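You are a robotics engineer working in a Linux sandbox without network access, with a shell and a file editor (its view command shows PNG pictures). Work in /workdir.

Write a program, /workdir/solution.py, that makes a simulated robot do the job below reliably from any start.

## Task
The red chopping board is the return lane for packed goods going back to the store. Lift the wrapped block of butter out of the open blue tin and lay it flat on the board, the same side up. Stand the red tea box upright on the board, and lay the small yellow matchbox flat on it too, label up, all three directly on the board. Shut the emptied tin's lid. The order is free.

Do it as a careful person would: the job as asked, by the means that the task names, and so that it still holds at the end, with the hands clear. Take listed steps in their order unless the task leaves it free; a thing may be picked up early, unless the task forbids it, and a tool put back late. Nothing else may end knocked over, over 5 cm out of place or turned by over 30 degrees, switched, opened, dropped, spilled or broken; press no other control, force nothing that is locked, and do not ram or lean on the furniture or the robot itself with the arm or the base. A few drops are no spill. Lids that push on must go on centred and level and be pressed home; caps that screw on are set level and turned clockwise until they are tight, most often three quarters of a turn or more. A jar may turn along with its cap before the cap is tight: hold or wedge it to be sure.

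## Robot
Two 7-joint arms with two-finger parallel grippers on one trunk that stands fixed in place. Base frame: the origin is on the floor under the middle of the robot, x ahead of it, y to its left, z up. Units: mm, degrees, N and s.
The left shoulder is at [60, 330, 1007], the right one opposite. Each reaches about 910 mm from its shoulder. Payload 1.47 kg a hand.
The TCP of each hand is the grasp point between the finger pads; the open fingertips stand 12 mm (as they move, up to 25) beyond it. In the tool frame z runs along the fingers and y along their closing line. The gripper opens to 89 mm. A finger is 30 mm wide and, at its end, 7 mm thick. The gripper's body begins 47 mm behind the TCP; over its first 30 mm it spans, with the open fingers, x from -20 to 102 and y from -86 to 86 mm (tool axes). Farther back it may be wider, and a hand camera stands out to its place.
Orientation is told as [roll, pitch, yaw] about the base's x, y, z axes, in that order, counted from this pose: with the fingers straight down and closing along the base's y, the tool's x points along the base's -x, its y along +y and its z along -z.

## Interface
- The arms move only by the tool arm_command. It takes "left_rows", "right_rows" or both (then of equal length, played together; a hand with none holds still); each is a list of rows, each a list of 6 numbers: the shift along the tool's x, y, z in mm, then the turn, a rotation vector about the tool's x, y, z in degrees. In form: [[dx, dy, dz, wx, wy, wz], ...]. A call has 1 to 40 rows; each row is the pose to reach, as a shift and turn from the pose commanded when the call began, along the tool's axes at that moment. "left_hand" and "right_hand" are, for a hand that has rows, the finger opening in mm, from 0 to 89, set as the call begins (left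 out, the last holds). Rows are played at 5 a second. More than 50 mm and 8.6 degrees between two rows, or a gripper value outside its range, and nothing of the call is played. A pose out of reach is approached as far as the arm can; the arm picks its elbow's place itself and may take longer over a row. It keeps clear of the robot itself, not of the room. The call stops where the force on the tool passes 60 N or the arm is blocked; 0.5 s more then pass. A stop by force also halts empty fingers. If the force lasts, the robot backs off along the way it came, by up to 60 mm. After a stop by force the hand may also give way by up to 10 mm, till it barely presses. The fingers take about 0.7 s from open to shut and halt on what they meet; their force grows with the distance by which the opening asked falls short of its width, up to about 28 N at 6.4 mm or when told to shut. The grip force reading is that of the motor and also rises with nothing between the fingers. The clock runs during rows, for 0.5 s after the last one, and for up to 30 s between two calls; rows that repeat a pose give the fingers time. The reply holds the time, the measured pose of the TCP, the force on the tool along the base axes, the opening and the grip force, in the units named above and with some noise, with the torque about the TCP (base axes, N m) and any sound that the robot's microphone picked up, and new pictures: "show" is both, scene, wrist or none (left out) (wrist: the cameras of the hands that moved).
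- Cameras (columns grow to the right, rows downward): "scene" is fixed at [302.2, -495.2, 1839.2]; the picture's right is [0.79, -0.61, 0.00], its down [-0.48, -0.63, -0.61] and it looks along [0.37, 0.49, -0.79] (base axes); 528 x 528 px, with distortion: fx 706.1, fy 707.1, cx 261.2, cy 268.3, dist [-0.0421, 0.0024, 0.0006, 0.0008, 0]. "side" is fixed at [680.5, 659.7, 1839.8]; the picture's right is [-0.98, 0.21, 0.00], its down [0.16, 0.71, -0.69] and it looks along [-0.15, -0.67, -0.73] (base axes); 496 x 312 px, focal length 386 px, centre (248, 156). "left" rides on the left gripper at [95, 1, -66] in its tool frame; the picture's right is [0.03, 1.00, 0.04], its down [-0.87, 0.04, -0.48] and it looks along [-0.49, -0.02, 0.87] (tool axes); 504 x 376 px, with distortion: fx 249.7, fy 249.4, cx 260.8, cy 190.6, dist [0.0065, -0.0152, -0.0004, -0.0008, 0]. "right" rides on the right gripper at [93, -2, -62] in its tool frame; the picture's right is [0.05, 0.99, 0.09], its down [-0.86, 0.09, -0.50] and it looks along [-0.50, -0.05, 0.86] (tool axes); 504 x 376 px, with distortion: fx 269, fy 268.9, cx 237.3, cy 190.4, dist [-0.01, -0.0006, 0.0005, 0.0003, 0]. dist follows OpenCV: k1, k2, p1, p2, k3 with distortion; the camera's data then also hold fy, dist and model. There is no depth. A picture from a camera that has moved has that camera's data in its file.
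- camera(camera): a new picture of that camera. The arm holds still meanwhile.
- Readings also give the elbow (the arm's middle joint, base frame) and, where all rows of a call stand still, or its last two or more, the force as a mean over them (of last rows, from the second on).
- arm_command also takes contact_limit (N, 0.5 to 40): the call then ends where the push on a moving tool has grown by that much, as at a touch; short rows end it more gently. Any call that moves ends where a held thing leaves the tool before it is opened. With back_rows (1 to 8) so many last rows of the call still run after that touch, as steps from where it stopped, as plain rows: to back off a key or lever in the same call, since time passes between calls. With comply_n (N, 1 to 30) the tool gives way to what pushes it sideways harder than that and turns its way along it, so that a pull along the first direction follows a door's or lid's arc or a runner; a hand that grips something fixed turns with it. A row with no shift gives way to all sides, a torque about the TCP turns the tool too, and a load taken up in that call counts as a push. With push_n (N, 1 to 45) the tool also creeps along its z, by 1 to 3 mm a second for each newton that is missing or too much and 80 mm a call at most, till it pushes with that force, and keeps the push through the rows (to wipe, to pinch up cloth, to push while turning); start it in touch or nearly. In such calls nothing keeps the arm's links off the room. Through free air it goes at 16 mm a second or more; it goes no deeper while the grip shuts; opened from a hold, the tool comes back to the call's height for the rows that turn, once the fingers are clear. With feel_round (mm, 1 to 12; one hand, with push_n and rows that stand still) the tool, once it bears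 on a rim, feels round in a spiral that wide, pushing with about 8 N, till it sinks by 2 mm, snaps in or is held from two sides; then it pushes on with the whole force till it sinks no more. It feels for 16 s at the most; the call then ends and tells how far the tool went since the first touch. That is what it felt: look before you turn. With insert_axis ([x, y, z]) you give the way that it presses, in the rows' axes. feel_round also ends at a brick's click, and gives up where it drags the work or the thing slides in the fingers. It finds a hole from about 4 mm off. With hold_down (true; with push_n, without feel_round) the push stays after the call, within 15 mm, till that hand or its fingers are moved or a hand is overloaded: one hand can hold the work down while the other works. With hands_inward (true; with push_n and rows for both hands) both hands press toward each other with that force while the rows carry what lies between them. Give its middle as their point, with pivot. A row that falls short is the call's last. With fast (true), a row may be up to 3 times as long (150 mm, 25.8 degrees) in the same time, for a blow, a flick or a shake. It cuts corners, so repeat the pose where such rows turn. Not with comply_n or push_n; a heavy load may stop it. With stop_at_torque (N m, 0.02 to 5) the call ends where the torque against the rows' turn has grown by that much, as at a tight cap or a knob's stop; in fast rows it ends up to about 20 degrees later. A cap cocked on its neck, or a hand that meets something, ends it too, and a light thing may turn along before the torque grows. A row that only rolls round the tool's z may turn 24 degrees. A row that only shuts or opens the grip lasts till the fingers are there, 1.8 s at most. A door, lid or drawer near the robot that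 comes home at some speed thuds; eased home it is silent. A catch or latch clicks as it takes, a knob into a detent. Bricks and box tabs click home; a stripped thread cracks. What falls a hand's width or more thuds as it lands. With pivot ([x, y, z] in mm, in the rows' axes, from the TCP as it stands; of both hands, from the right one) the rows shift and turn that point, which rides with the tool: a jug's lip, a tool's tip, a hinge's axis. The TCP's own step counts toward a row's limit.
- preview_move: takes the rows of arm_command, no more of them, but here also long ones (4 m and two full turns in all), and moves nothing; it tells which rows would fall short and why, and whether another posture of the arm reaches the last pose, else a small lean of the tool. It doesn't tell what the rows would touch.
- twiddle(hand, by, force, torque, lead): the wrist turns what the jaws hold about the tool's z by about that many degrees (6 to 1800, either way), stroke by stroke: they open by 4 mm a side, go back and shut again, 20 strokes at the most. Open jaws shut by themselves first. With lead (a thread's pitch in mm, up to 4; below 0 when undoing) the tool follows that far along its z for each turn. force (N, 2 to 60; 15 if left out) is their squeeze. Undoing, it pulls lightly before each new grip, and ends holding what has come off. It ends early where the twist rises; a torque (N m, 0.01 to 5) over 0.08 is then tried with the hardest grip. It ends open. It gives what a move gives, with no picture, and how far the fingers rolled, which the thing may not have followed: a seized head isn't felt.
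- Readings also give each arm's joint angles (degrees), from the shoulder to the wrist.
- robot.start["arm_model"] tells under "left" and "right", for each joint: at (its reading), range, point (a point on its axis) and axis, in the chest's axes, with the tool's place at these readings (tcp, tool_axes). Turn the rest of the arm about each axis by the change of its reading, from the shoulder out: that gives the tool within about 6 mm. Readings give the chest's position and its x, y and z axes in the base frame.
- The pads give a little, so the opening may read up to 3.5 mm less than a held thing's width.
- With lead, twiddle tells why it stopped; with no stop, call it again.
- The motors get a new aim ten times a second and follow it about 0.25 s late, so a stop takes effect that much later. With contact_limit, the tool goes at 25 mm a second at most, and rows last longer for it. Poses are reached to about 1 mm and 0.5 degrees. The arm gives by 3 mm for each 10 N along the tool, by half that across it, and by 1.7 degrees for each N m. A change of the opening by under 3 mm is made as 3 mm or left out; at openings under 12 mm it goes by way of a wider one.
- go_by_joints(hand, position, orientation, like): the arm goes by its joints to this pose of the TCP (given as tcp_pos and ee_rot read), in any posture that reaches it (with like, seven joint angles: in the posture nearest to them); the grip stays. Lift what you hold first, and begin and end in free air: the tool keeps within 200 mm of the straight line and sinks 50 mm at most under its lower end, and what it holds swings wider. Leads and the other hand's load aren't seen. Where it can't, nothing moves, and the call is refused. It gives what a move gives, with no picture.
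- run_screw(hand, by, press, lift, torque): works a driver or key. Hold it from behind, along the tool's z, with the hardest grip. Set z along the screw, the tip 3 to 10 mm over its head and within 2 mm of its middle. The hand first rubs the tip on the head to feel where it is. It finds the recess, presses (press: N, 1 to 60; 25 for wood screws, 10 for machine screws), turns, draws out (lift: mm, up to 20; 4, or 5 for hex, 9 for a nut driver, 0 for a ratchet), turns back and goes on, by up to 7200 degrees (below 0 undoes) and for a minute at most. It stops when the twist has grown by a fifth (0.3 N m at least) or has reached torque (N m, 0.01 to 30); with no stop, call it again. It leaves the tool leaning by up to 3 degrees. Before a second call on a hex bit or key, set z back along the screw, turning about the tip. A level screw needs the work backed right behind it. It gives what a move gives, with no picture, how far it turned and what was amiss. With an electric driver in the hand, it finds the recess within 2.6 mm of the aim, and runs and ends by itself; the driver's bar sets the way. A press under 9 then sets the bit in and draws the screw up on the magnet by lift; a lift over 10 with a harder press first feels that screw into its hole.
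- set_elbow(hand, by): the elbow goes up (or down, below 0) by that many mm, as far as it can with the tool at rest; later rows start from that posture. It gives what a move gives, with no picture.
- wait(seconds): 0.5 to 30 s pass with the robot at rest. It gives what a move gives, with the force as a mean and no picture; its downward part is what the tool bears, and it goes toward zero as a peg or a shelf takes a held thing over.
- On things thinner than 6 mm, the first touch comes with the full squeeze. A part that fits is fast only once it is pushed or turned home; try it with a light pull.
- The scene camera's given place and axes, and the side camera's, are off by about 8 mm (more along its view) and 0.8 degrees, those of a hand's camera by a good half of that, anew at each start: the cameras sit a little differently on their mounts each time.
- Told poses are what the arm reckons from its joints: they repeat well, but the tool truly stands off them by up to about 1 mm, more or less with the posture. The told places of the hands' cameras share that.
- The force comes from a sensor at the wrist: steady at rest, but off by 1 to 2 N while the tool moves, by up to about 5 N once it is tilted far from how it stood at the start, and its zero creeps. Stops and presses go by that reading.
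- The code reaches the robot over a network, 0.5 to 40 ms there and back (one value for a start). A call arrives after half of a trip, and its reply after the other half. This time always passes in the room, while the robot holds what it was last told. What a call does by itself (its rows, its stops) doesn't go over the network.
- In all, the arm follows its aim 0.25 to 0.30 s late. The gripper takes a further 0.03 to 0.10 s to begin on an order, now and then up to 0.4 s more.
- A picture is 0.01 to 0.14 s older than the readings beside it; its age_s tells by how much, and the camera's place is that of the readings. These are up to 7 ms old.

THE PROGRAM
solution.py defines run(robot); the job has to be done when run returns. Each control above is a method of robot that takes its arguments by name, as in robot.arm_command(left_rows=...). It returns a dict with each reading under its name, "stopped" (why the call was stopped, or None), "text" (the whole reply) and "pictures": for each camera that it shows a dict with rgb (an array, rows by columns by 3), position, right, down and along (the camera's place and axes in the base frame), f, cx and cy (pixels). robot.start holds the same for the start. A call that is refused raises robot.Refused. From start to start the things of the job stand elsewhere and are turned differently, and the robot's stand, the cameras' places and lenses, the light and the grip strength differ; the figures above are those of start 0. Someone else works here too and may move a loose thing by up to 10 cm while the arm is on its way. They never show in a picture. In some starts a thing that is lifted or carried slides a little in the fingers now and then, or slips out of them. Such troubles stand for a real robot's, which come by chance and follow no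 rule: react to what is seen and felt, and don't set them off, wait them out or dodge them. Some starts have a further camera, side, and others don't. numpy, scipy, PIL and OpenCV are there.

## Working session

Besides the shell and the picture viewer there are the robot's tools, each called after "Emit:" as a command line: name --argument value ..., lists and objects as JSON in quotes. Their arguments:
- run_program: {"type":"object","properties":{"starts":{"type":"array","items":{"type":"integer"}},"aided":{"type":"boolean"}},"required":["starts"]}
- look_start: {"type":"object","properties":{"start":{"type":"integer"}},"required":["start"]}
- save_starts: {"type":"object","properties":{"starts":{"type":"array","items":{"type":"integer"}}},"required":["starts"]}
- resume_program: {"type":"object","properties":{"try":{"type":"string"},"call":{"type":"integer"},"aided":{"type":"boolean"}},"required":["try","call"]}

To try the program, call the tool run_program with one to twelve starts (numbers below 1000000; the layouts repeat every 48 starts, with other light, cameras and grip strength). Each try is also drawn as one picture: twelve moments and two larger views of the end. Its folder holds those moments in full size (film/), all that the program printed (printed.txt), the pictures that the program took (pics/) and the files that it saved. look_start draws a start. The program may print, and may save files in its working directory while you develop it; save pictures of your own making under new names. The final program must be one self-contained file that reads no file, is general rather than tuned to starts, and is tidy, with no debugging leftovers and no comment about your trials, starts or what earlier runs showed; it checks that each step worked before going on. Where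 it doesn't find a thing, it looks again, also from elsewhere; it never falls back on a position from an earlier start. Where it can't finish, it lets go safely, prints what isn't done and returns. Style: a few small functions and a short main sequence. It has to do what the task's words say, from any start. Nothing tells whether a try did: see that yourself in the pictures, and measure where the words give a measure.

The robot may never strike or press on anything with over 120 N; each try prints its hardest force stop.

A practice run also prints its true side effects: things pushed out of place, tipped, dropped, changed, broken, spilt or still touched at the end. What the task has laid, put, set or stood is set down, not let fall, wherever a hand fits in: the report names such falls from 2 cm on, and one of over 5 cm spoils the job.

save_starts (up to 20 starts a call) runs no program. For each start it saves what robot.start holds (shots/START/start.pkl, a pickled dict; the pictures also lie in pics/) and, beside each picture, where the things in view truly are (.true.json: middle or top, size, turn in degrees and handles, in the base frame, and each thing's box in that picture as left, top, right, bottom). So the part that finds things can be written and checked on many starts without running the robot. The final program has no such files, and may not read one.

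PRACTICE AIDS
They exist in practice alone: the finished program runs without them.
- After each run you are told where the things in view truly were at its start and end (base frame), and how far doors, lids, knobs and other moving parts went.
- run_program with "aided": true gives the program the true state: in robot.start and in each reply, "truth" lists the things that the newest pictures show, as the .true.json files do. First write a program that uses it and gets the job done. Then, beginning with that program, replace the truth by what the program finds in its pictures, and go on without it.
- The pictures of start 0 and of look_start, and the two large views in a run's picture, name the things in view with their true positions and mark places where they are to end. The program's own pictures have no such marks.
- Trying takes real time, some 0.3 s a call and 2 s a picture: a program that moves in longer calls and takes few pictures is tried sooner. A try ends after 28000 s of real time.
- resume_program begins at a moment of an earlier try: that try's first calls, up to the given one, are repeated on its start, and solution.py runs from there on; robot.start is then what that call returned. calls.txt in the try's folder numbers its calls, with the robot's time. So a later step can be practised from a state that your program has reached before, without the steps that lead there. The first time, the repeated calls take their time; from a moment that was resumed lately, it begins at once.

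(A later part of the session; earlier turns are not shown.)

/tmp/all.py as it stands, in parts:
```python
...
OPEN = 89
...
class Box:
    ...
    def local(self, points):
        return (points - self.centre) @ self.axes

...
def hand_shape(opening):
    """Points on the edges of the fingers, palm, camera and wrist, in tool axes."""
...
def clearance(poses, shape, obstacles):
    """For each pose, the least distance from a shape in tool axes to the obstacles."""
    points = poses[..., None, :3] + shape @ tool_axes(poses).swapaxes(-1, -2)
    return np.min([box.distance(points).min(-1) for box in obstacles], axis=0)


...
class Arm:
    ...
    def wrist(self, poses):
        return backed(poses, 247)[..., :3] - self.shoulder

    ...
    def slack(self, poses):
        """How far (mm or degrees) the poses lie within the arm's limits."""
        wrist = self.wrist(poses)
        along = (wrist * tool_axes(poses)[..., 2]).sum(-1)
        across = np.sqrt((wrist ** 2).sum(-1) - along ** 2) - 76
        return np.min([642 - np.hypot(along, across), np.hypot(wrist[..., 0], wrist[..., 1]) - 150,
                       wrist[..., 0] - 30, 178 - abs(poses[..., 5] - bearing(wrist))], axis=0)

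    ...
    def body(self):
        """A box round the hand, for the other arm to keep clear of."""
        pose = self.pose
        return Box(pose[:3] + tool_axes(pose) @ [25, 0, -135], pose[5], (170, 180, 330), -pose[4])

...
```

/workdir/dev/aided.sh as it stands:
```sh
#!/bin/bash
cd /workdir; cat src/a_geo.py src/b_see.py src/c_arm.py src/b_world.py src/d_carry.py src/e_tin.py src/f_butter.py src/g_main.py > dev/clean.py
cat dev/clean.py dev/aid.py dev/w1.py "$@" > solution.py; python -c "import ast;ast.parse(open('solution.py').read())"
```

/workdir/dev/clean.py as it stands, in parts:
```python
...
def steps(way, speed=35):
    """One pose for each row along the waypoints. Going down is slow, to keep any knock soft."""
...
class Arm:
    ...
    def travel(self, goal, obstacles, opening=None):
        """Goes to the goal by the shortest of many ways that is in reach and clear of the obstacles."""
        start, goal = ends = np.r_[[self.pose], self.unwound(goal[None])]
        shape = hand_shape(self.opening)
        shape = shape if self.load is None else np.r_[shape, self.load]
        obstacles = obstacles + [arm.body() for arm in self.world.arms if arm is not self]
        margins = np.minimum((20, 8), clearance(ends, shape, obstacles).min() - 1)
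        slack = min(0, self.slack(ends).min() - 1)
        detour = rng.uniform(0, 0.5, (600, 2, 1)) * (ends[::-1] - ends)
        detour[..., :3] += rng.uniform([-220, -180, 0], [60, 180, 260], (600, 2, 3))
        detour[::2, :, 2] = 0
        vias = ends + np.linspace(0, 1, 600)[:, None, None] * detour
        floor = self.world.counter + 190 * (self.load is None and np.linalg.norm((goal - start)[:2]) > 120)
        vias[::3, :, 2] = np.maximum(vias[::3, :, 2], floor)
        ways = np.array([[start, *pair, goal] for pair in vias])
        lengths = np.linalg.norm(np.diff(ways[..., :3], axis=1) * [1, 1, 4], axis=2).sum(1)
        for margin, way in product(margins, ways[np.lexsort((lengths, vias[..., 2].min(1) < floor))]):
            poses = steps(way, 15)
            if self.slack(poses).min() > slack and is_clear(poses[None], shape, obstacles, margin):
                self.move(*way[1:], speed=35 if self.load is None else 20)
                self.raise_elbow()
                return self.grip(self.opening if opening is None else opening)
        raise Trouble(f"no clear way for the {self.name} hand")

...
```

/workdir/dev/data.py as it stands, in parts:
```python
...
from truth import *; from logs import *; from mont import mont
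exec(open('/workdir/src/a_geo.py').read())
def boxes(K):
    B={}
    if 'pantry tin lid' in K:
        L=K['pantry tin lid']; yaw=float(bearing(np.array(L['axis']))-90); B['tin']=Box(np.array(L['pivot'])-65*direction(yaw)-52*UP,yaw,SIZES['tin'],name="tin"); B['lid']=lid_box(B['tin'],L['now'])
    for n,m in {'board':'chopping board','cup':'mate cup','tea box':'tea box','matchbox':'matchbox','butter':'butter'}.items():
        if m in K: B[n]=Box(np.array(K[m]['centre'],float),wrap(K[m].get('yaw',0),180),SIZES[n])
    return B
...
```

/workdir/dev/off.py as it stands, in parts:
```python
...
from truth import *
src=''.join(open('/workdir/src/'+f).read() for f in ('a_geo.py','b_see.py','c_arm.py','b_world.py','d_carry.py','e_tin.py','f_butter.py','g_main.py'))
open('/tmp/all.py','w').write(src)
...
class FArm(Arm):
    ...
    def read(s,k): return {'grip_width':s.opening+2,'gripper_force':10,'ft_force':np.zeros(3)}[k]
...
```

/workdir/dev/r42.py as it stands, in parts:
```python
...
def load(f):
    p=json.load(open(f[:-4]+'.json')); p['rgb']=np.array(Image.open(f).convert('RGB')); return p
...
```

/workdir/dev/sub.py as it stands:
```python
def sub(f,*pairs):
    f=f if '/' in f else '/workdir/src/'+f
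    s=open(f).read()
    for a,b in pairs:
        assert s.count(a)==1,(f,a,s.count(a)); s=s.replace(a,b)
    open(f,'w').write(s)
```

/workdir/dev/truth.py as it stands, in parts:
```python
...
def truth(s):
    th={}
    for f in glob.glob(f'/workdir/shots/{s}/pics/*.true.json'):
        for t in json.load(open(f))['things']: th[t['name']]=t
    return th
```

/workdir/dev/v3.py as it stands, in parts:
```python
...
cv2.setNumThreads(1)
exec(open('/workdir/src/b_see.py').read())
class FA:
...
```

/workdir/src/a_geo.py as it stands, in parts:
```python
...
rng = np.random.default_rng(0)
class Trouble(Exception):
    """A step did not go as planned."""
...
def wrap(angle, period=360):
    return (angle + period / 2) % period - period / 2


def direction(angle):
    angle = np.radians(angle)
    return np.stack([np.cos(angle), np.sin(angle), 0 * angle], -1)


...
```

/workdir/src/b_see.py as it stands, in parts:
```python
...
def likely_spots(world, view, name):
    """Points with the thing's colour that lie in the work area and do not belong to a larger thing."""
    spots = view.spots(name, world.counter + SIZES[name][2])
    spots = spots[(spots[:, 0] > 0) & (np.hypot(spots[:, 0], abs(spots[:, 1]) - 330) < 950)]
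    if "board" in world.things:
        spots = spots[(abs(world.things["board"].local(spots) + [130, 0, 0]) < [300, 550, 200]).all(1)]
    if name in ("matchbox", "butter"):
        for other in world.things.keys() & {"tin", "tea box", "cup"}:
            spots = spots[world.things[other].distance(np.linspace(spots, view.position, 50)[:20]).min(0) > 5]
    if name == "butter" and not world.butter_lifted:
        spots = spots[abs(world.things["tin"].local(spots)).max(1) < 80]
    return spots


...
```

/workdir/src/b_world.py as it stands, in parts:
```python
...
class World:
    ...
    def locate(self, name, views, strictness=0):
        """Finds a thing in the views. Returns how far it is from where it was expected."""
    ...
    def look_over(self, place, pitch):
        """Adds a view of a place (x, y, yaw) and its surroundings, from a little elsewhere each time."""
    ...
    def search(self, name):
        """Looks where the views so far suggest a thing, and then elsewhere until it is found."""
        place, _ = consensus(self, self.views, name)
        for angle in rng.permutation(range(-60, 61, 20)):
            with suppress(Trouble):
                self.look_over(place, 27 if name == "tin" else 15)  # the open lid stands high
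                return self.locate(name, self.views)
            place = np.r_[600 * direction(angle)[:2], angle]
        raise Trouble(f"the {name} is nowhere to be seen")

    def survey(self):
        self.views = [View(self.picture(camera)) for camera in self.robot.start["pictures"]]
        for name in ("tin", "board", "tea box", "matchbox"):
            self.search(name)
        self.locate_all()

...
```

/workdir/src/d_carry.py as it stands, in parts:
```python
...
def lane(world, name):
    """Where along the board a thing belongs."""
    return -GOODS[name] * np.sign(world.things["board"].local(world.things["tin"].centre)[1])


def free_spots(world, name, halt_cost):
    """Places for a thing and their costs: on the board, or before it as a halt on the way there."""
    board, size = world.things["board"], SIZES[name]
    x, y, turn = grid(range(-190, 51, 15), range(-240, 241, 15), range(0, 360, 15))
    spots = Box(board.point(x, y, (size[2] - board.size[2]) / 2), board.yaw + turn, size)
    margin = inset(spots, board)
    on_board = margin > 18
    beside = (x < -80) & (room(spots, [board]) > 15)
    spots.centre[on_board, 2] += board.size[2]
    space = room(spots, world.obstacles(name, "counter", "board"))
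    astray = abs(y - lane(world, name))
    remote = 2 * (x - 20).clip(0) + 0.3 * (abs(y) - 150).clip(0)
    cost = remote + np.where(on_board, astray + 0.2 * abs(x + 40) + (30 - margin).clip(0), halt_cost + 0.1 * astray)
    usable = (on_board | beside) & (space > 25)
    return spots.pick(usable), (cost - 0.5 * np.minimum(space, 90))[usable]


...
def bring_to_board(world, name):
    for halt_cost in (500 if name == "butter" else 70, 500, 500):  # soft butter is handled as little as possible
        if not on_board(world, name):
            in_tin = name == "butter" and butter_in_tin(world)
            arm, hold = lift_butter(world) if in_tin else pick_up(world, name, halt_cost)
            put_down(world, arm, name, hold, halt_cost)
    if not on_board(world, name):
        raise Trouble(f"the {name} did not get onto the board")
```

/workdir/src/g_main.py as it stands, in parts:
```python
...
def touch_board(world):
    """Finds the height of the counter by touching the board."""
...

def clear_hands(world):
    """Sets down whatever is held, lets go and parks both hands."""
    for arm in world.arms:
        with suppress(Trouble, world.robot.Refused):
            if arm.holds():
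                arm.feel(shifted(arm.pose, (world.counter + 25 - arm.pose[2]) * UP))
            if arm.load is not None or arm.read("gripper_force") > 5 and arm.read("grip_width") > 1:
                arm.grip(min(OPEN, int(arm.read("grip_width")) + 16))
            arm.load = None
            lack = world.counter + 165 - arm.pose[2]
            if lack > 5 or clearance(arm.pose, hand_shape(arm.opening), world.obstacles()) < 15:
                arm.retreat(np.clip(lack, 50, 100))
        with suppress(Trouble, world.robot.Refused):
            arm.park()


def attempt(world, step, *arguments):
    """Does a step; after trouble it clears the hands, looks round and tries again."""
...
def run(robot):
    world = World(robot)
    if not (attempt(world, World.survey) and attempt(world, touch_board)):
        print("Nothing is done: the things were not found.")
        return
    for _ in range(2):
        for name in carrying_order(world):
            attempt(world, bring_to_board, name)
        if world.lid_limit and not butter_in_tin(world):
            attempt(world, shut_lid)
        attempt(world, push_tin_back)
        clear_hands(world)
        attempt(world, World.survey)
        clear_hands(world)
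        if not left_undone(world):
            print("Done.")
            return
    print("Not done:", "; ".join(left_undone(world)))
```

```bash
cd /workdir/dev; python - <<'E'
from sub import sub
sub('b_world.py',('''        """Looks where the views so far suggest a thing, and then elsewhere until it is found."""
        place, _ = consensus(self, self.views, name)
        for angle in rng.permutation(range(-60, 61, 20)):
            with suppress(Trouble):
                self.look_over(place, 27 if name == "tin" else 15)  # the open lid stands high
                return self.locate(name, self.views)
            place = np.r_[600 * direction(angle)[:2], angle]
''','''        """Looks by turns where the views so far suggest a thing and elsewhere, until it is found."""
        pitch = 27 if name == "tin" else 15  # the open lid stands high
        for angle in (0, -30, 30, -60, 60):
            with suppress(Trouble):
                self.look_over(consensus(self, self.views, name)[0], pitch)
                return self.locate(name, self.views)
            with suppress(Trouble):
                self.look_over(np.r_[600 * direction(angle)[:2], angle], pitch)
'''),('''        raise Trouble(f"the {name} is nowhere to be seen")
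''','''        return self.locate(name, self.views)
'''))
sub('b_see.py',('''    if "board" in world.things:
        spots''','''    if name == "board":  # the things of the job stand together
        spots = spots[np.linalg.norm(spots - world.things["tin"].centre, axis=1) < 600]
    elif "board" in world.things:
        spots'''))
sub('g_main.py',('''def clear_hands(world):''','''def find_things(world):
    """Looks round afresh, without trusting any earlier look."""
    world.things = {"counter": world.things["counter"]}
    world.survey()
    touch_board(world)


def clear_hands(world):'''),('''    if not (attempt(world, World.survey) and attempt(world, touch_board)):''','''    if not attempt(world, find_things):'''))
import re
for f in ('a_geo.py',):
    s=open('/workdir/src/'+f).read(); print(repr(s[-30:]),repr(open('/workdir/src/b_see.py').read()[:20]))
E
cat > r45.py <<'E'
exec(open('/workdir/dev/off.py').read())
from data import boxes
class R: Refused=KeyError
def fresh(s):
    r=R(); r.start=load(s); w=World(r); w.rows=0; poses=[a.pose for a in w.arms]
    w.arms=[FArm(w,'left'),FArm(w,'right')]
    for a,p in zip(w.arms,poses): a.pose=p
    return w
def go(s):
    global consensus
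    B=boxes(truth(s)); o=[]
    if not {'tin','board','tea box','matchbox'}<=set(B): return f'{s} no truth'
    consensus=lambda w,v,n:(np.r_[B[n].centre[:2],B['tin'].yaw+wrap(B[n].yaw-B['tin'].yaw,180),B['lid'].pitch],1)
    for k in range(5):
        w=fresh(s); lo=w.look_over; t=[]
        def look(*a):
            try: lo(*a); t.append('.')
            except Trouble as e: t.append('X' if 'way' in str(e) else 'R'); raise
        w.look_over=look
        for n in ('tin','board','tea box','matchbox'): w.search(n)
        o.append(''.join(t))
    return f"{s} {' '.join(o)} tin-board {np.linalg.norm(B['tin'].centre-B['board'].centre):.0f}"
with mp.Pool(2) as pool:
    for o in pool.imap(go,range(48)): print(o,flush=True)
E
python r45.py
```

```text
'())))[..., :2].min((-1, -2))\n\n' '\n\n# ----------------'
0 ...X.X.XXX.. ...X.X.XXX.. ...X.X.XXX.. ...X.X.. ...X.X.XXX.. tin-board 354
1 .... .... .... .... .... tin-board 346
2 .... .... ...X.. .... .... tin-board 338
3 .... .... .... .... .... tin-board 314
4 .... .... .... .... .... tin-board 321
5 ...X.X.. ...X.. ...X.X.. .... .... tin-board 339
6 .... .... .... .... .... tin-board 295
7 no truth
8 .... ...X.. ...X.. .... .... tin-board 321
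9 .... .... .... .... .... tin-board 343
10 ...X.X.. ...X.X.. ...X.X.XXX.. ...X.X.XXX.. ...X.X.XXX.. tin-board 296
11 ...X.X.XXX.. ...X.X.XXX.. ...X.X.. ...X.. ...X.X.. tin-board 330
12 ...X.X.. ...X.. ...X.. ...X.X.. ...X.X.. tin-board 343
13 ...X.X.. ...X.X.. ...X.X.XXX.. ...X.X.XXX.. ...X.X.XXX.. tin-board 306
14 .... .... .... .... .... tin-board 314
15 .... ...X.X.XXX.. ...X.X.. ...X.X.. ...X.X.XXX.. tin-board 321
16 .... .... .... .... .... tin-board 323
17 .... .... .... .... .... tin-board 415
18 .... .... .... .... .... tin-board 360
19 X..... .... X..... .... .... tin-board 321
20 .... .... .... .... ...X.. tin-board 346
21 ...X.X.XXX.. ...X.X.XXX.. ...X.X.XXX.. ...X.X.. ...X.X.XXX.. tin-board 334
22 .... .... .... .... .... tin-board 364
23 ...X.X.XXX.. .... .... ...X.X.. ...X.X.. tin-board 339
24 ...X.X.XXX.. ...X.X.XXX.. ...X.. .... ...X.X.XXX.. tin-board 314
25 .... .... .... .... .... tin-board 293
26 .... .... .... .... .... tin-board 315
27 .... .... .... .... .... tin-board 315
28 .... .... .... .... .... tin-board 357
29 .... .... .... .... .... tin-board 326
30 .... .... .... .... .... tin-board 339
31 .... .... .... .... .... tin-board 349
32 .... .... .... .... .... tin-board 340
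33 ...X.X.XXX.. ...X.X.XXX.. ...X.X.. ...X.X.XXX.. ...X.X.. tin-board 406
34 ...X.X.. .... .... .... ...X.X.. tin-board 307
35 .... .... .... .... .... tin-board 310
36 .... .... .... ...X.. .... tin-board 325
37 .... .... ..X.XXX.XXX.X.. .... .... tin-board 331
38 .... .... .... .... .... tin-board 313
39 .... .... .... .... .... tin-board 305
40 ...XX. .... .... .... .... tin-board 311
41 .... .... .... .... .... tin-board 337
42 .... .... X..... X..... .... tin-board 314
43 ...X.. .... .... ...X.. .... tin-board 341
44 .... ...X.X.. ...X.X.. .... .... tin-board 306
45 .... ...X.X.. .... ...X.X.. ...X.. tin-board 299
46 .... .... .... .... .... tin-board 342
47 .... .... .... .... .... tin-board 346
```

```bash
cd /workdir/dev; cat > r46.py <<'E'
src_=open('/workdir/dev/r45.py').read().split('with mp.Pool')[0]; exec(src_)
_t=Arm.travel
def travel(s,goal,obst,*a):
    try: return _t(s,goal,obst,*a)
    except Trouble:
        o=[b for b in s.world.arms if b is not s][0]
        print(s.name,'from',s.pose,'wrist',s.wrist(s.pose),'slack %.0f'%s.slack(s.pose),'to',goal,s.wrist(goal),'slack %.0f'%s.slack(goal),'other',o.pose,'cl',clearance(np.array([s.pose,goal]),hand_shape(OPEN),[o.body()])); raise
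Arm.travel=travel
for s in (0,12,37): print(go(s))
E
python r46.py | cut -c1-290 | head -40
```

```text
left from [ 276.4   17.6 1271.     0.    43.6  -32. ] wrist [  71.9 -222.2  442.8] slack 42 to [ 262.7  433.2 1271.     0.    46.7  -42.3] [ 69.7 224.1 433.5] slack 40 other [ 430. -350. 1240.    0.   45.   15.] cl [255.1 665.7]
left from [ 306.2    5.3 1271.     0.    44.4   -1. ] wrist [  73.5 -321.6  440.5] slack 44 to [ 275.1  398.9 1271.     0.    43.5  -38.9] [ 82.7 175.7 443.2] slack 44 other [ 430. -350. 1240.    0.   45.   15.] cl [216.6 627.4]
left from [ 271.5  -84.3 1271.     0.    47.9  -41. ] wrist [  73.3 -294.1  429.7] slack 43 to [ 256.3  431.3 1271.     0.    47.   -41.3] [ 60.5 220.6 432.4] slack 31 other [ 430. -350. 1240.    0.   45.   15.] cl [162.9 665. ]
left from [ 271.5  -84.3 1271.     0.    47.9  -41. ] wrist [  73.3 -294.1  429.7] slack 43 to [ 292.2  509.9 1271.     0.    45.9  -42.7] [101.7 300.3 435.7] slack 64 other [ 430. -350. 1240.    0.   45.   15.] cl [162.9 732.3]
left from [ 271.5  -84.3 1271.     0.    47.9  -41. ] wrist [  73.3 -294.1  429.7] slack 43 to [ 251.8  444.8 1271.     0.    48.3  -42.5] [ 55.9 239.4 428.4] slack 26 other [ 430. -350. 1240.    0.   45.   15.] cl [162.9 679.9]
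left from [ 266.9   42.3 1271.     0.    45.8  -35. ] wrist [  61.8 -186.3  436.3] slack 32 to [ 260.6  428.8 1271.     0.    46.5  -41.5] [ 66.2 217.5 433.9] slack 36 other [ 430. -350. 1240.    0.   45.   15.] cl [283.2 661.5]
left from [ 311.7   35.  1271.     0.    44.    -6.9] wrist [  81.3 -274.4  441.6] slack 51 to [ 278.4  412.5 1271.     0.    44.1  -41.4] [ 89.3 196.1 441.3] slack 59 other [ 430. -350. 1240.    0.   45.   15.] cl [249. 641.]
left from [ 268.9  -72.4 1271.     0.    48.9  -42.2] wrist [  71.2 -277.4  426.5] slack 41 to [ 259.6  419.9 1271.     0.    46.   -40.1] [ 63.6 204.4 435.5] slack 34 other [ 430. -350. 1240.    0.   45.   15.] cl [175.8 652.4]
left from [ 268.9  -72.4 1271.     0.    48.9  -42.2] wrist [  71.2 -277.4  426.5] slack 41 to [ 272.1  451.4 1271.     0.    44.   -31.5] [ 65.7 211.  441.6] slack 36 other [ 430. -350. 1240.    0.   45.   15.] cl [175.8 675.1]
left from [ 268.9  -72.4 1271.     0.    48.9  -42.2] wrist [  71.2 -277.4  426.5] slack 41 to [ 252.3  434.4 1271.     0.    47.5  -41.2] [ 55.3 224.5 430.8] slack 25 other [ 430. -350. 1240.    0.   45.   15.] cl [175.8 669. ]
left from [ 280.3    5.6 1271.     0.    42.7  -30.3] wrist [  75.9 -239.8  445.7] slack 46 to [ 264.4  401.7 1271.     0.    44.5  -38. ] [ 67.9 178.4 440.1] slack 38 other [ 430. -350. 1240.    0.   45.   15.] cl [241.6 632.5]
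left from [ 307.2   35.2 1271.     0.    44.5   -6.8] wrist [  75.4 -274.2  440.2] slack 45 to [ 286.2  400.9 1271.     0.    42.8  -40.6] [ 98.9 180.2 445.3] slack 56 other [ 430. -350. 1240.    0.   45.   15.] cl [250.4 627.4]
left from [ 271.1 -106.6 1271.     0.    46.5  -37.9] wrist [  69.8 -326.5  434.1] slack 40 to [ 272.2  422.  1271.     0.    45.2  -41.9] [ 81.7 209.1 438. ] slack 52 other [ 430. -350. 1240.    0.   45.   15.] cl [139.7 652.1]
left from [ 271.1 -106.6 1271.     0.    46.5  -37.9] wrist [  69.8 -326.5  434.1] slack 40 to [ 278.9  488.2 1271.     0.    45.6  -38. ] [ 80.  266.9 437. ] slack 50 other [ 430. -350. 1240.    0.   45.   15.] cl [139.7 712.3]
left from [ 271.1 -106.6 1271.     0.    46.5  -37.9] wrist [  69.8 -326.5  434.1] slack 40 to [ 256.   437.1 1271.     0.    47.4  -42. ] [ 60.9 228.9 431.1] slack 31 other [ 430. -350. 1240.    0.   45.   15.] cl [139.7 671.1]
left from [ 290.5   51.8 1271.     0.    44.4  -39.1] wrist [  96.3 -169.1  440.3] slack 45 to [ 267.6  413.6 1271.     0.    45.   -40.2] [ 74.1 196.3 438.6] slack 44 other [ 430. -350. 1240.    0.   45.   15.] cl [288.2 644.2]
left from [ 297.7  107.2 1271.     0.    47.1  -19.5] wrist [  67.2 -162.4  432.2] slack 26 to [ 268.8  417.1 1271.     0.    45.2  -40.8] [ 76.3 201.6 438.2] slack 46 other [ 430. -350. 1240.    0.   45.   15.] cl [330.6 647.7]
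left from [ 267.5   51.7 1271.     0.    46.3  -36.4] wrist [  63.9 -172.2  434.8] slack 34 to [ 261.4  436.  1271.     0.    47.   -42.5] [ 68.3 228.  432.6] slack 38 other [ 430. -350. 1240.    0.   45.   15.] cl [292.8 668.9]
left from [ 298.5   32.8 1271.     0.    45.3   -6.2] wrist [  63.9 -278.2  437.7] slack 34 to [ 265.7  414.9 1271.     0.    45.2  -40.1] [ 71.6 197.9 437.9] slack 42 other [ 430. -350. 1240.    0.   45.   15.] cl [250.1 646. ]
left from [ 261.8  -96.6 1271.     0.    47.8  -38.3] wrist [  58.1 -313.3  429.8] slack 28 to [ 269.1  409.4 1271.     0.    44.6  -39.7] [ 75.7 190.4 439.8] slack 46 other [ 430. -350. 1240.    0.   45.   15.] cl [152.  639.6]
left from [ 261.8  -96.6 1271.     0.    47.8  -38.3] wrist [  58.1 -313.3  429.8] slack 28 to [ 269.5  433.2 1271.     0.    43.3  -28. ] [ 59.8 182.9 443.6] slack 30 other [ 430. -350. 1240.    0.   45.   15.] cl [152.  656.2]
left from [ 261.8  -96.6 1271.     0.    47.8  -38.3] wrist [  58.1 -313.3  429.8] slack 28 to [ 264.4  427.3 1271.     0.    46.2  -41.7] [ 71.5 215.8 435.1] slack 41 other [ 430. -350. 1240.    0.   45.   15.] cl [152.  659.2]
0 ...X.X.XXX.. ...X.X.XXX.. ...X.X.XXX.. ...X.X.. ...X.X.XXX.. tin-board 354
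left from [ 296.7   -4.3 1271.     0.    39.5   -4.8] wrist [  80.  -321.1  454.5] slack 50 to [ 250.2  455.8 1271.     0.    40.5  -39.4] [ 66.3 227.7 451.9] slack 36 other [ 430. -350. 1240.    0.   45.   15.] cl [212. 689.]
left from [ 283.1   11.4 1271.     0.    41.    -8. ] wrist [  62.5 -296.   450.3] slack 32 to [ 253.1  449.9 1271.     0.    39.9  -38.8] [ 69.7 219.1 453.6] slack 40 other [ 430. -350. 1240.    0.   45.   15.] cl [233.7 682.2]
left from [ 298.9   87.5 1271.     0.    46.4  -16.2] wrist [  67.3 -192.6  434.5] slack 37 to [ 248.8  419.  1271.     0.    38.4  -32.2] [ 59.  170.9 457.5] slack 29 other [ 430. -350. 1240.    0.   45.   15.] cl [310.1 649.7]
left from [ 281.1    9.4 1271.     0.    41.2   -7.5] wrist [  59.8 -299.3  449.8] slack 30 to [ 243.4  452.9 1271.     0.    40.8  -38. ] [ 56.1 222.2 450.9] slack 26 other [ 430. -350. 1240.    0.   45.   15.] cl [231.9 687.2]
left from [ 286.3   23.  1271.     0.    40.9  -10.7] wrist [  67.3 -277.   450.6] slack 37 to [ 257.3  452.4 1271.     0.    39.7  -39.9] [ 76.1 223.6 454. ] slack 46 other [ 430. -350. 1240.    0.   45.   15.] cl [246.4 684.1]
12 ...X.. .... ...X.X.. ...X.. ...X.. tin-board 343
37 .... .... .... .... .... tin-board 331
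```

```bash
cd /workdir/dev; python - <<'E'
from sub import sub
sub('c_arm.py',('''        floor = self.world.counter + 190''','''        if np.hypot(*self.wrist(steps(ends, 15)).T[:2]).min() < 150:  # the wrist has to pass round the shoulder
            vias[::2, :, 0] += (175 - self.wrist(vias[::2])[..., 0]).clip(0)
        floor = self.world.counter + 190'''))
s=open('/workdir/src/a_geo.py').read(); open('/workdir/src/a_geo.py','w').write(s.rstrip('\n')+'\n')
E
python r45.py | awk '{printf "%s | ", $0} NR%3==0{print ""}'; ./aided.sh; awk 'length>120' clean.py; python t3.py 36 37 38 39 40 41 42 43 44 45 46 47
```

```text
0 .... .... .... .... .... tin-board 354 | 1 .... .... .... .... .... tin-board 346 | 2 .... .... .... .... .... tin-board 338 | 
3 .... .... .... .... .... tin-board 314 | 4 .... .... .... .... .... tin-board 321 | 5 .... .... .... .... .... tin-board 339 | 
6 .... .... .... .... .... tin-board 295 | 7 no truth | 8 .... .... .... .... .... tin-board 321 | 
9 .... .... .... .... .... tin-board 343 | 10 .... .... .... .... .... tin-board 296 | 11 .... .... .... .... .... tin-board 330 | 
12 .... .... .... .... .... tin-board 343 | 13 .... .... .... .... .... tin-board 306 | 14 .... .... .... .... .... tin-board 314 | 
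15 .... .... .... .... .... tin-board 321 | 16 .... .... .... .... .... tin-board 323 | 17 .... .... .... .... .... tin-board 415 | 
18 .... .... .... .... .... tin-board 360 | 19 .... .... .... .... .... tin-board 321 | 20 .... .... .... .... .... tin-board 346 | 
21 .... .... .... .... .... tin-board 334 | 22 .... .... .... .... .... tin-board 364 | 23 .... .... .... .... .... tin-board 339 | 
24 .... .... .... .... .... tin-board 314 | 25 .... .... .... .... .... tin-board 293 | 26 .... .... .... .... .... tin-board 315 | 
27 .... .... .... .... .... tin-board 315 | 28 .... .... .... .... .... tin-board 357 | 29 .... .... .... .... .... tin-board 326 | 
30 .... .... .... .... .... tin-board 339 | 31 .... .... .... .... .... tin-board 349 | 32 .... .... .... .... .... tin-board 340 | 
33 .... .... .... .... .... tin-board 406 | 34 .... .... .... .... .... tin-board 307 | 35 .... .... .... .... .... tin-board 310 | 
36 .... .... .... .... .... tin-board 325 | 37 .... .... .... .... .... tin-board 331 | 38 .... .... .... .... .... tin-board 313 | 
39 .... .... .... .... .... tin-board 305 | 40 .... .... .... .... .... tin-board 311 | 41 .... .... .... .... .... tin-board 337 | 
42 .... .... .... .... .... tin-board 314 | 43 .... .... .... .... .... tin-board 341 | 44 .... .... .... .... .... tin-board 306 | 
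45 .... .... .... .... .... tin-board 299 | 46 .... .... .... .... .... tin-board 342 | 47 .... .... .... .... .... tin-board 346 | 
36 yaw 12 t:R45[-25  60] m:L15[-190  -45] m:R30[-10 -60] b:R1[-190 -120] b:R15[-190 -120] b:R15[-190 -120] TROUBLE butter the butter did not get onto the board rows 592 minx [201, 201] 6s
37 yaw -11 t:L30[-25 120] m:L15[-40 -15] b:R0[-190  -90] b:R15[ -40 -105] pull 75 press 10 rows 716 minx [201, 201] 5s
38 yaw -13 t:L30[-25 120] m:L15[-40 -15] b:R0[-190  -90] b:L30[ -40 -105] pull 75 press 10 rows 776 minx [201, 201] 4s
39 yaw 6 t:L30[  5 120] m:L15[-40 -15] b:R0[-190  -90] b:R30[ -40 -105] pull 75 press 10 rows 685 minx [201, 201] 4s
40 yaw 7 t:L45[-25 120] m:R30[-40 -15] b:R0[-190  -90] b:R30[ -25 -105] pull 108 press 15 rows 694 minx [201, 175] 4s
41 yaw -13 t:L30[-25 120] m:L30[-40 -15] b:R0[-190 -120] b:L30[ -40 -105] pull 75 press 10 rows 762 minx [201, 201] 4s
42 yaw -63 t:R45[-25 120] m:R15[-40 -15] b:R0[-190 -105] b:R30[ 20 -90] pull 75 press 10 rows 705 minx [201, 132] 4s
43 yaw 3 t:L30[-25 120] m:L15[-40 -15] b:R1[-190 -135] b:L15[ -40 -120] pull 75 press 10 rows 769 minx [199, 196] 4s
44 yaw -6 t:L30[-25 120] m:L15[-40 -15] b:R0[-190 -120] b:L30[ -25 -105] pull 88 press 10 rows 753 minx [200, 201] 4s
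45 yaw 18 t:L30[-25 120] m:L0[-190  -30] m:L30[-40 -15] b:R1[-190 -135] b:L30[ -25 -105] pull 89 press 10 rows 832 minx [196, 201] 6s
46 yaw 12 t:L45[ 20 120] m:L15[-40 -15] b:R0[-190 -135] b:L15[ -25 -105] pull 75 press 10 rows 741 minx [201, 195] 4s
47 yaw -5 t:L30[-25 120] m:L15[-40 -15] b:R0[-190 -120] b:L30[ -25 -105] pull 75 press 10 rows 759 minx [201, 201] 4s
```

```bash
cd /workdir/dev; cat t10.py
```

```text
# kinematic dry runs on perturbed layouts
exec(open('/workdir/dev/off.py').read())
import traceback
def perturb(w,r):
    if os.environ.get('REAL'): return real(w,r)
    T=w.things; b=T['board']; piv=b.point(-150,-100); da=r.normal(0,4); dx=np.r_[r.normal(0,22,2),0]
    for n in T:
        if n!='counter': T[n]=replace(T[n],centre=piv+dx+rotation(0,0,da)@(T[n].centre-piv),yaw=T[n].yaw+da)
    for n,s in (('tea box',25),('matchbox',25),('tin',12)):
        for _ in range(100):
            c=replace(T[n],centre=T[n].centre+np.r_[r.normal(0,s,2),0],yaw=T[n].yaw+(r.normal(0,4) if n=='tin' else r.uniform(-90,90)))
            if room(c,w.obstacles(n,'counter','lid','butter'))>12: T[n]=c; break
    tin=T['tin']; T['lid']=lid_box(tin,r.uniform(75,105)); T['butter']=Box(tin.point(0,0,-28),tin.yaw+r.choice([-39,39]),SIZES['butter'])
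def real(w,r):
    T=w.things; n=carrying_order(w)[0]
    for _ in range(100):
        c=replace(T[n],centre=T[n].centre+r.uniform(50,100)*direction(r.uniform(0,360)),yaw=T[n].yaw+r.uniform(-25,25))
        if room(c,w.obstacles(n,'counter','lid','butter'))>8 and T['board'].local(c.centre)[0]>-310 and (room(T['matchbox'],[c])>8 or n=='matchbox'): T[n]=c; break
    tin=T['tin']; T['lid']=lid_box(tin,r.uniform(75,105)); T['butter']=Box(tin.point(0,0,-28),tin.yaw+r.choice([-39,39]),SIZES['butter'])
def go(a):
    st,seed=a; w=mkworld(st); perturb(w,np.random.default_rng(seed*100+st)); out=[]
    for step,args in [(bring_to_board,(n,)) for n in carrying_order(w)]+[(shut_lid,()),(push_tin_back,())]:
        for k in range(3):
            try: step(w,*args); break
            except Trouble as e:
                out.append('%s%s: %s'%(step.__name__[:5],args,'>'.join(f.name for f in traceback.extract_tb(e.__traceback__)[2:]))); clear_hands(w)
        else: out=out[:-2]+['FAIL']; break
    t=w.things['tin']
    return a,out,'d%.0f'%min(np.linalg.norm((t.centre-a.shoulder)[:2]) for a in w.arms)
if __name__=='__main__':
  L=list(map(int,sys.argv[3:])) or [s for s in range(36) if s!=7]
  with mp.Pool(2) as pool:
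    n=0
    for a,o,d in pool.imap(go,[(s,k) for k in range(int(sys.argv[1]),int(sys.argv[2])) for s in L]):
        n+=1
        if o: print(a,d,*o,flush=True)
    print(n,'runs')
```

View /workdir/runs/110_start36/film.png

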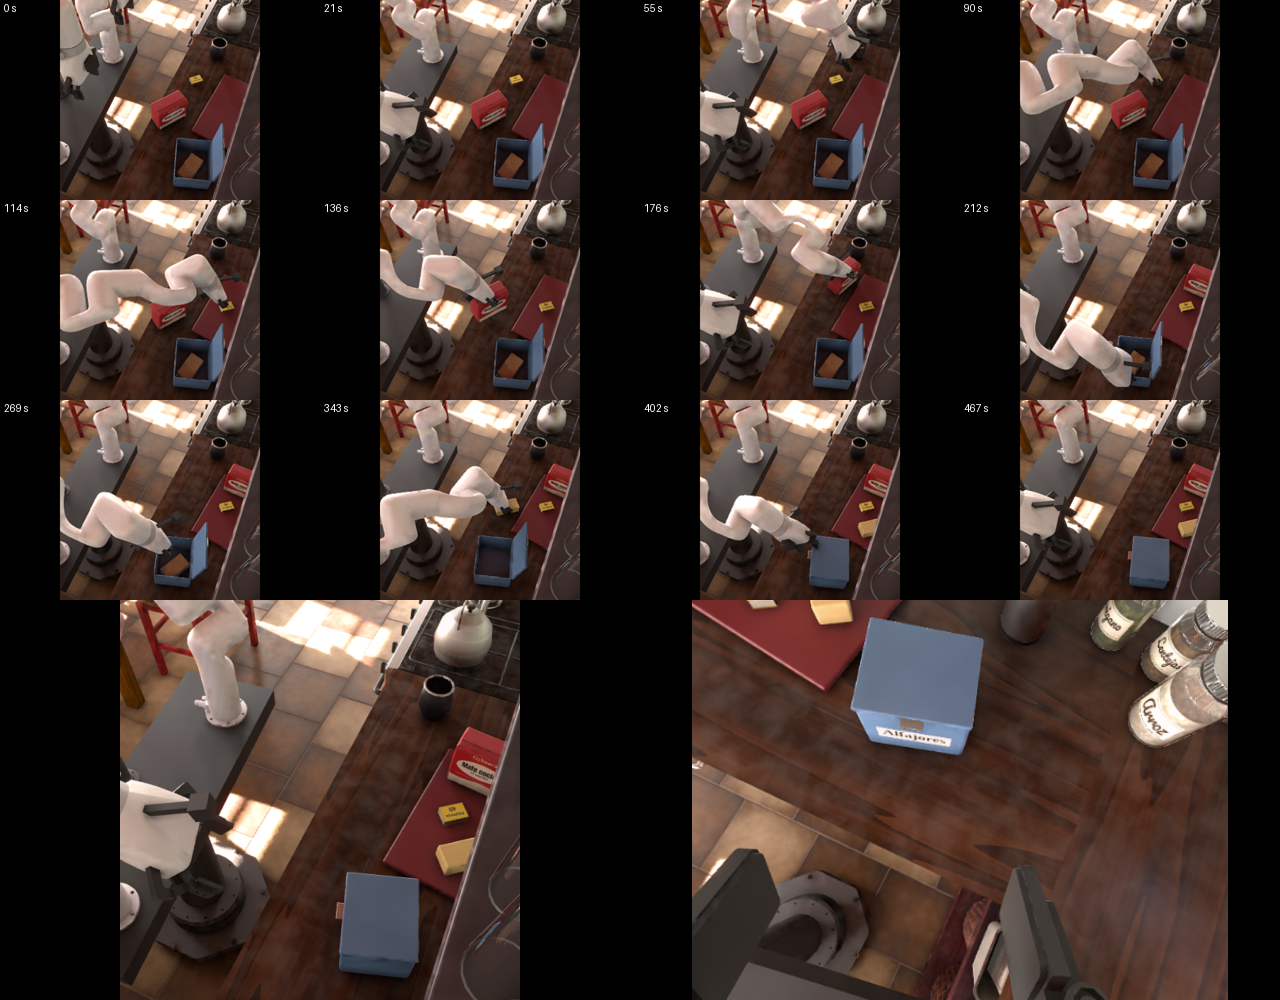

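```bash
cd /workdir/dev; time REAL=1 python t10.py 0 8 36 37 38 39 40 41 42 43 44 45 46 47
```

```text
(36, 0) d545 bring('butter',):  FAIL
(36, 2) d545 bring('butter',):  FAIL
(36, 4) d545 bring('butter',):  FAIL
96 runs
real	3m24.456s
user	6m25.981s
sys	0m14.722s
```

```bash
cd /workdir/dev; cat > t11.py <<'E'
import os; os.environ.setdefault('REAL','1')
s_=open('/workdir/dev/t10.py').read().split("if __name__")[0]; exec(s_)
_pd=put_down; log=[]
def put_down(world,arm,name,hold,h):
    _pd(world,arm,name,hold,h); b=world.things['board']; t=world.things[name]
    log.append('%s:%s%.0f%s%.0f'%(name[0],arm.name[0].upper(),hold[4],np.round(b.local(t.centre)[:2]).astype(int),wrap(t.yaw-b.yaw,180)))
def go2(a):
    log.clear(); r=go(a); return r,list(log)
L=list(map(int,sys.argv[3:])) or [s for s in range(48) if s!=7]
with mp.Pool(2) as pool:
    for (a,o,d),l in pool.imap(go2,[(s,k) for k in range(int(sys.argv[1]),int(sys.argv[2])) for s in L]): print(a,*l,*o,flush=True)
E
python t11.py 0 8 36
```

```text
(36, 0) t:R15[-190 -105]75 t:R45[-25  60]45 m:L15[-190  -45]-15 m:R30[-10 -60]45 b:R1[-190 -120]45 b:R15[-190 -120]45 b:R15[-190 -120]45 b:R15[-190 -120]45 b:R15[-190 -120]45 b:R15[-190 -120]45 b:R15[-190 -120]45 b:R15[-190 -120]45 b:R15[-190 -120]45 bring('butter',):  FAIL
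(36, 1) m:R30[-40   0]45 t:R30[-190   75]75 t:L45[-25 120]0 b:R0[-190  -90]45 b:R30[ 20 -90]45
(36, 2) t:R15[-190  -60]75 t:R45[-25  60]45 m:L15[-190  -45]-15 m:R30[-10 -60]45 b:R0[-190 -120]45 b:R15[-190 -120]45 b:R15[-190 -120]45 b:R15[-190 -120]45 b:R15[-190 -120]45 b:R15[-190 -120]45 b:R15[-190 -120]45 b:R15[-190 -120]45 b:R15[-190 -120]45 bring('butter',):  FAIL
(36, 3) t:R15[-190  -30]75 t:L30[-25 120]0 m:L30[-40 -15]0 b:R1[-190 -150]45 b:L30[ -40 -105]0
(36, 4) t:R15[-190  -75]75 t:R45[-25  60]45 m:L15[-190  -45]-15 m:R30[-10 -60]45 b:R1[-190 -120]45 b:R15[-190 -120]45 b:R15[-190 -120]45 b:R15[-190 -120]45 b:R15[-190 -120]45 b:R15[-190 -120]45 b:R15[-190 -120]45 b:R15[-190 -120]45 b:R15[-190 -120]45 bring('butter',):  FAIL
(36, 5) m:L30[-40   0]-15 t:R30[-190   75]75 t:L45[-25 120]0 b:R0[-190 -135]45 b:L30[ -40 -105]-15
(36, 6) m:L30[-40   0]-15 t:R30[-190   75]75 t:L45[-25 120]0 b:R1[-190 -135]45 b:L30[ -40 -105]-15
(36, 7) t:R15[-190  -30]75 t:L30[-25 120]0 m:L30[-40 -15]0 b:R0[-190 -150]45 b:L30[ -40 -105]0
```

```bash
cd /workdir/dev; python t11.py 10 12 > /tmp/old.txt; python - <<'E'
from sub import sub
sub('d_carry.py',('''    astray = abs(y - lane(world, name))
''','''    astray = abs(y - lane(world, name))
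    astray += on_board * (astray - 20).clip(0)  # it would take up the room of the next thing
'''),('''    for halt_cost in (500 if name == "butter" else 70, 500, 500):  # soft butter is handled as little as possible''',
'''    for halt_cost in [70] * 2 * (name != "butter") + [500] * 3:  # soft butter is handled as little as possible'''))
E
python t11.py 0 8 36; wc -l /tmp/old.txt; grep -c FAIL /tmp/old.txt
```

```text
(36, 0) t:R15[-190 -105]75 t:R15[-190 -105]75 t:R45[-25  60]45 m:L15[-190  -45]-15 m:L15[-190  -45]-15 m:R45[  5 -45]60 b:R1[-190  -90]45 b:R15[-190  -90]45 b:R15[-190  -90]45 b:R15[-190  -90]45 b:R15[-190  -90]45 b:R15[-190  -90]45 b:R15[-190  -90]45 b:R15[-190  -90]45 b:R15[-190  -90]45 bring('butter',):  FAIL
(36, 1) m:R30[-40   0]45 t:R30[-190   75]75 t:L45[-25 120]0 b:R0[-190  -90]45 b:R30[ 20 -90]45
(36, 2) t:R15[-190  -60]75 t:R15[-190  -60]75 t:R45[-25  60]45 m:L15[-190  -45]-15 m:L15[-190  -45]-15 m:R45[ 20 -45]60 b:R0[-190  -90]45 b:L30[ -40 -120]-15
(36, 3) t:R15[-190  -30]75 t:L30[-25 120]0 m:L30[-40 -15]0 b:R1[-190 -150]45 b:L30[ -40 -105]0
(36, 4) t:R15[-190  -75]75 t:R15[-190  -75]75 t:R45[-25  60]45 m:L15[-190  -45]-15 m:L15[-190  -45]-15 m:R45[ 20 -45]60 b:R1[-190  -90]45 b:L30[ -40 -120]-15
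(36, 5) m:L30[-40   0]-15 t:R30[-190   75]75 t:L45[-25 120]0 b:R0[-190 -135]45 b:L30[ -40 -105]-15
(36, 6) m:L30[-40   0]-15 t:R30[-190   75]75 t:L45[-25 120]0 b:R1[-190 -135]45 b:L30[ -40 -105]-15
(36, 7) t:R15[-190  -30]75 t:L30[-25 120]0 m:L30[-40 -15]0 b:R0[-190 -150]45 b:L30[ -40 -105]0
94 /tmp/old.txt
0
```

```bash
cd /workdir/dev; python t11.py 10 12 > /tmp/new.txt; for f in old new; do echo $f $(grep -o " t:" /tmp/$f.txt | wc -l) $(grep -o " m:" /tmp/$f.txt | wc -l) $(grep -o " b:" /tmp/$f.txt | wc -l) $(grep -c FAIL /tmp/$f.txt); done; diff /tmp/old.txt /tmp/new.txt | cut -c1-220
```

```text
old 99 94 188 0
new 99 94 188 0
70c70
< (23, 11) t:L30[-25 120]0 m:L15[-40 -15]-90 b:R1[-190 -150]45 b:L15[ -40 -120]0
---
> (23, 11) t:L30[-25 120]0 m:L15[-40 -15]-90 b:R1[-190 -150]45 b:R30[ -25 -105]15
90c90
< (43, 11) t:L30[-25 120]0 m:L15[-40 -15]-90 b:R0[-190 -135]45 b:L15[ -40 -120]0
---
> (43, 11) t:L30[-25 120]0 m:L15[-40 -15]-90 b:R0[-190 -135]45 b:L15[ -25 -105]15
```

```bash
cd /workdir/dev; python - <<'E'
from sub import sub
sub('d_carry.py',('''    for halt_cost in [70] * 2 * (name != "butter") + [500] * 3:  # soft''','''    for halt_cost in (500 if name == "butter" else 70, 500, 500):  # soft'''))
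E
python t11.py 0 5 36 | cut -c1-200; ./aided.sh; awk 'length>120' clean.py; diff final1.py clean.py
```

```text
(36, 0) t:R15[-190 -105]75 t:R45[-25  60]45 m:L15[-190  -45]-15 m:R45[  5 -45]60 b:R1[-190  -90]45 b:R15[-190  -90]45 b:R15[-190  -90]45 b:R15[-190  -90]45 b:R15[-190  -90]45 b:R15[-190  -90]45 b:R15[
(36, 1) m:R30[-40   0]45 t:R30[-190   75]75 t:L45[-25 120]0 b:R0[-190  -90]45 b:R30[ 20 -90]45
(36, 2) t:R15[-190  -60]75 t:R45[-25  60]45 m:L15[-190  -45]-15 m:R45[ 20 -45]60 b:R0[-190  -90]45 b:L30[ -40 -120]-15
(36, 3) t:R15[-190  -30]75 t:L30[-25 120]0 m:L30[-40 -15]0 b:R1[-190 -150]45 b:L30[ -40 -105]0
(36, 4) t:R15[-190  -75]75 t:R45[-25  60]45 m:L15[-190  -45]-15 m:R45[ 20 -45]60 b:R1[-190  -90]45 b:L30[ -40 -120]-15
353c353,355
<     if "board" in world.things:
---
>     if name == "board":  # the things of the job stand together
>         spots = spots[np.linalg.norm(spots - world.things["tin"].centre, axis=1) < 600]
>     elif "board" in world.things:
539a542,543
>         if np.hypot(*self.wrist(steps(ends, 15)).T[:2]).min() < 150:  # the wrist has to pass round the shoulder
>             vias[::2, :, 0] += (175 - self.wrist(vias[::2])[..., 0]).clip(0)
637,639c641,643
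<         """Looks where the views so far suggest a thing, and then elsewhere until it is found."""
<         place, _ = consensus(self, self.views, name)
<         for angle in rng.permutation(range(-60, 61, 20)):
---
>         """Looks by turns where the views so far suggest a thing and elsewhere, until it is found."""
>         pitch = 27 if name == "tin" else 15  # the open lid stands high
>         for angle in (0, -30, 30, -60, 60):
641c645
<                 self.look_over(place, 27 if name == "tin" else 15)  # the open lid stands high
---
>                 self.look_over(consensus(self, self.views, name)[0], pitch)
643,644c647,649
<             place = np.r_[600 * direction(angle)[:2], angle]
<         raise Trouble(f"the {name} is nowhere to be seen")
---
>             with suppress(Trouble):
>                 self.look_over(np.r_[600 * direction(angle)[:2], angle], pitch)
>         return self.locate(name, self.views)
697a703
>     astray += on_board * (astray - 20).clip(0)  # it would take up the room of the next thing
1252a1259,1265
> def find_things(world):
>     """Looks round afresh, without trusting any earlier look."""
>     world.things = {"counter": world.things["counter"]}
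>     world.survey()
>     touch_board(world)
> 
> 
1302c1315
<     if not (attempt(world, World.survey) and attempt(world, touch_board)):
---
>     if not attempt(world, find_things):
```

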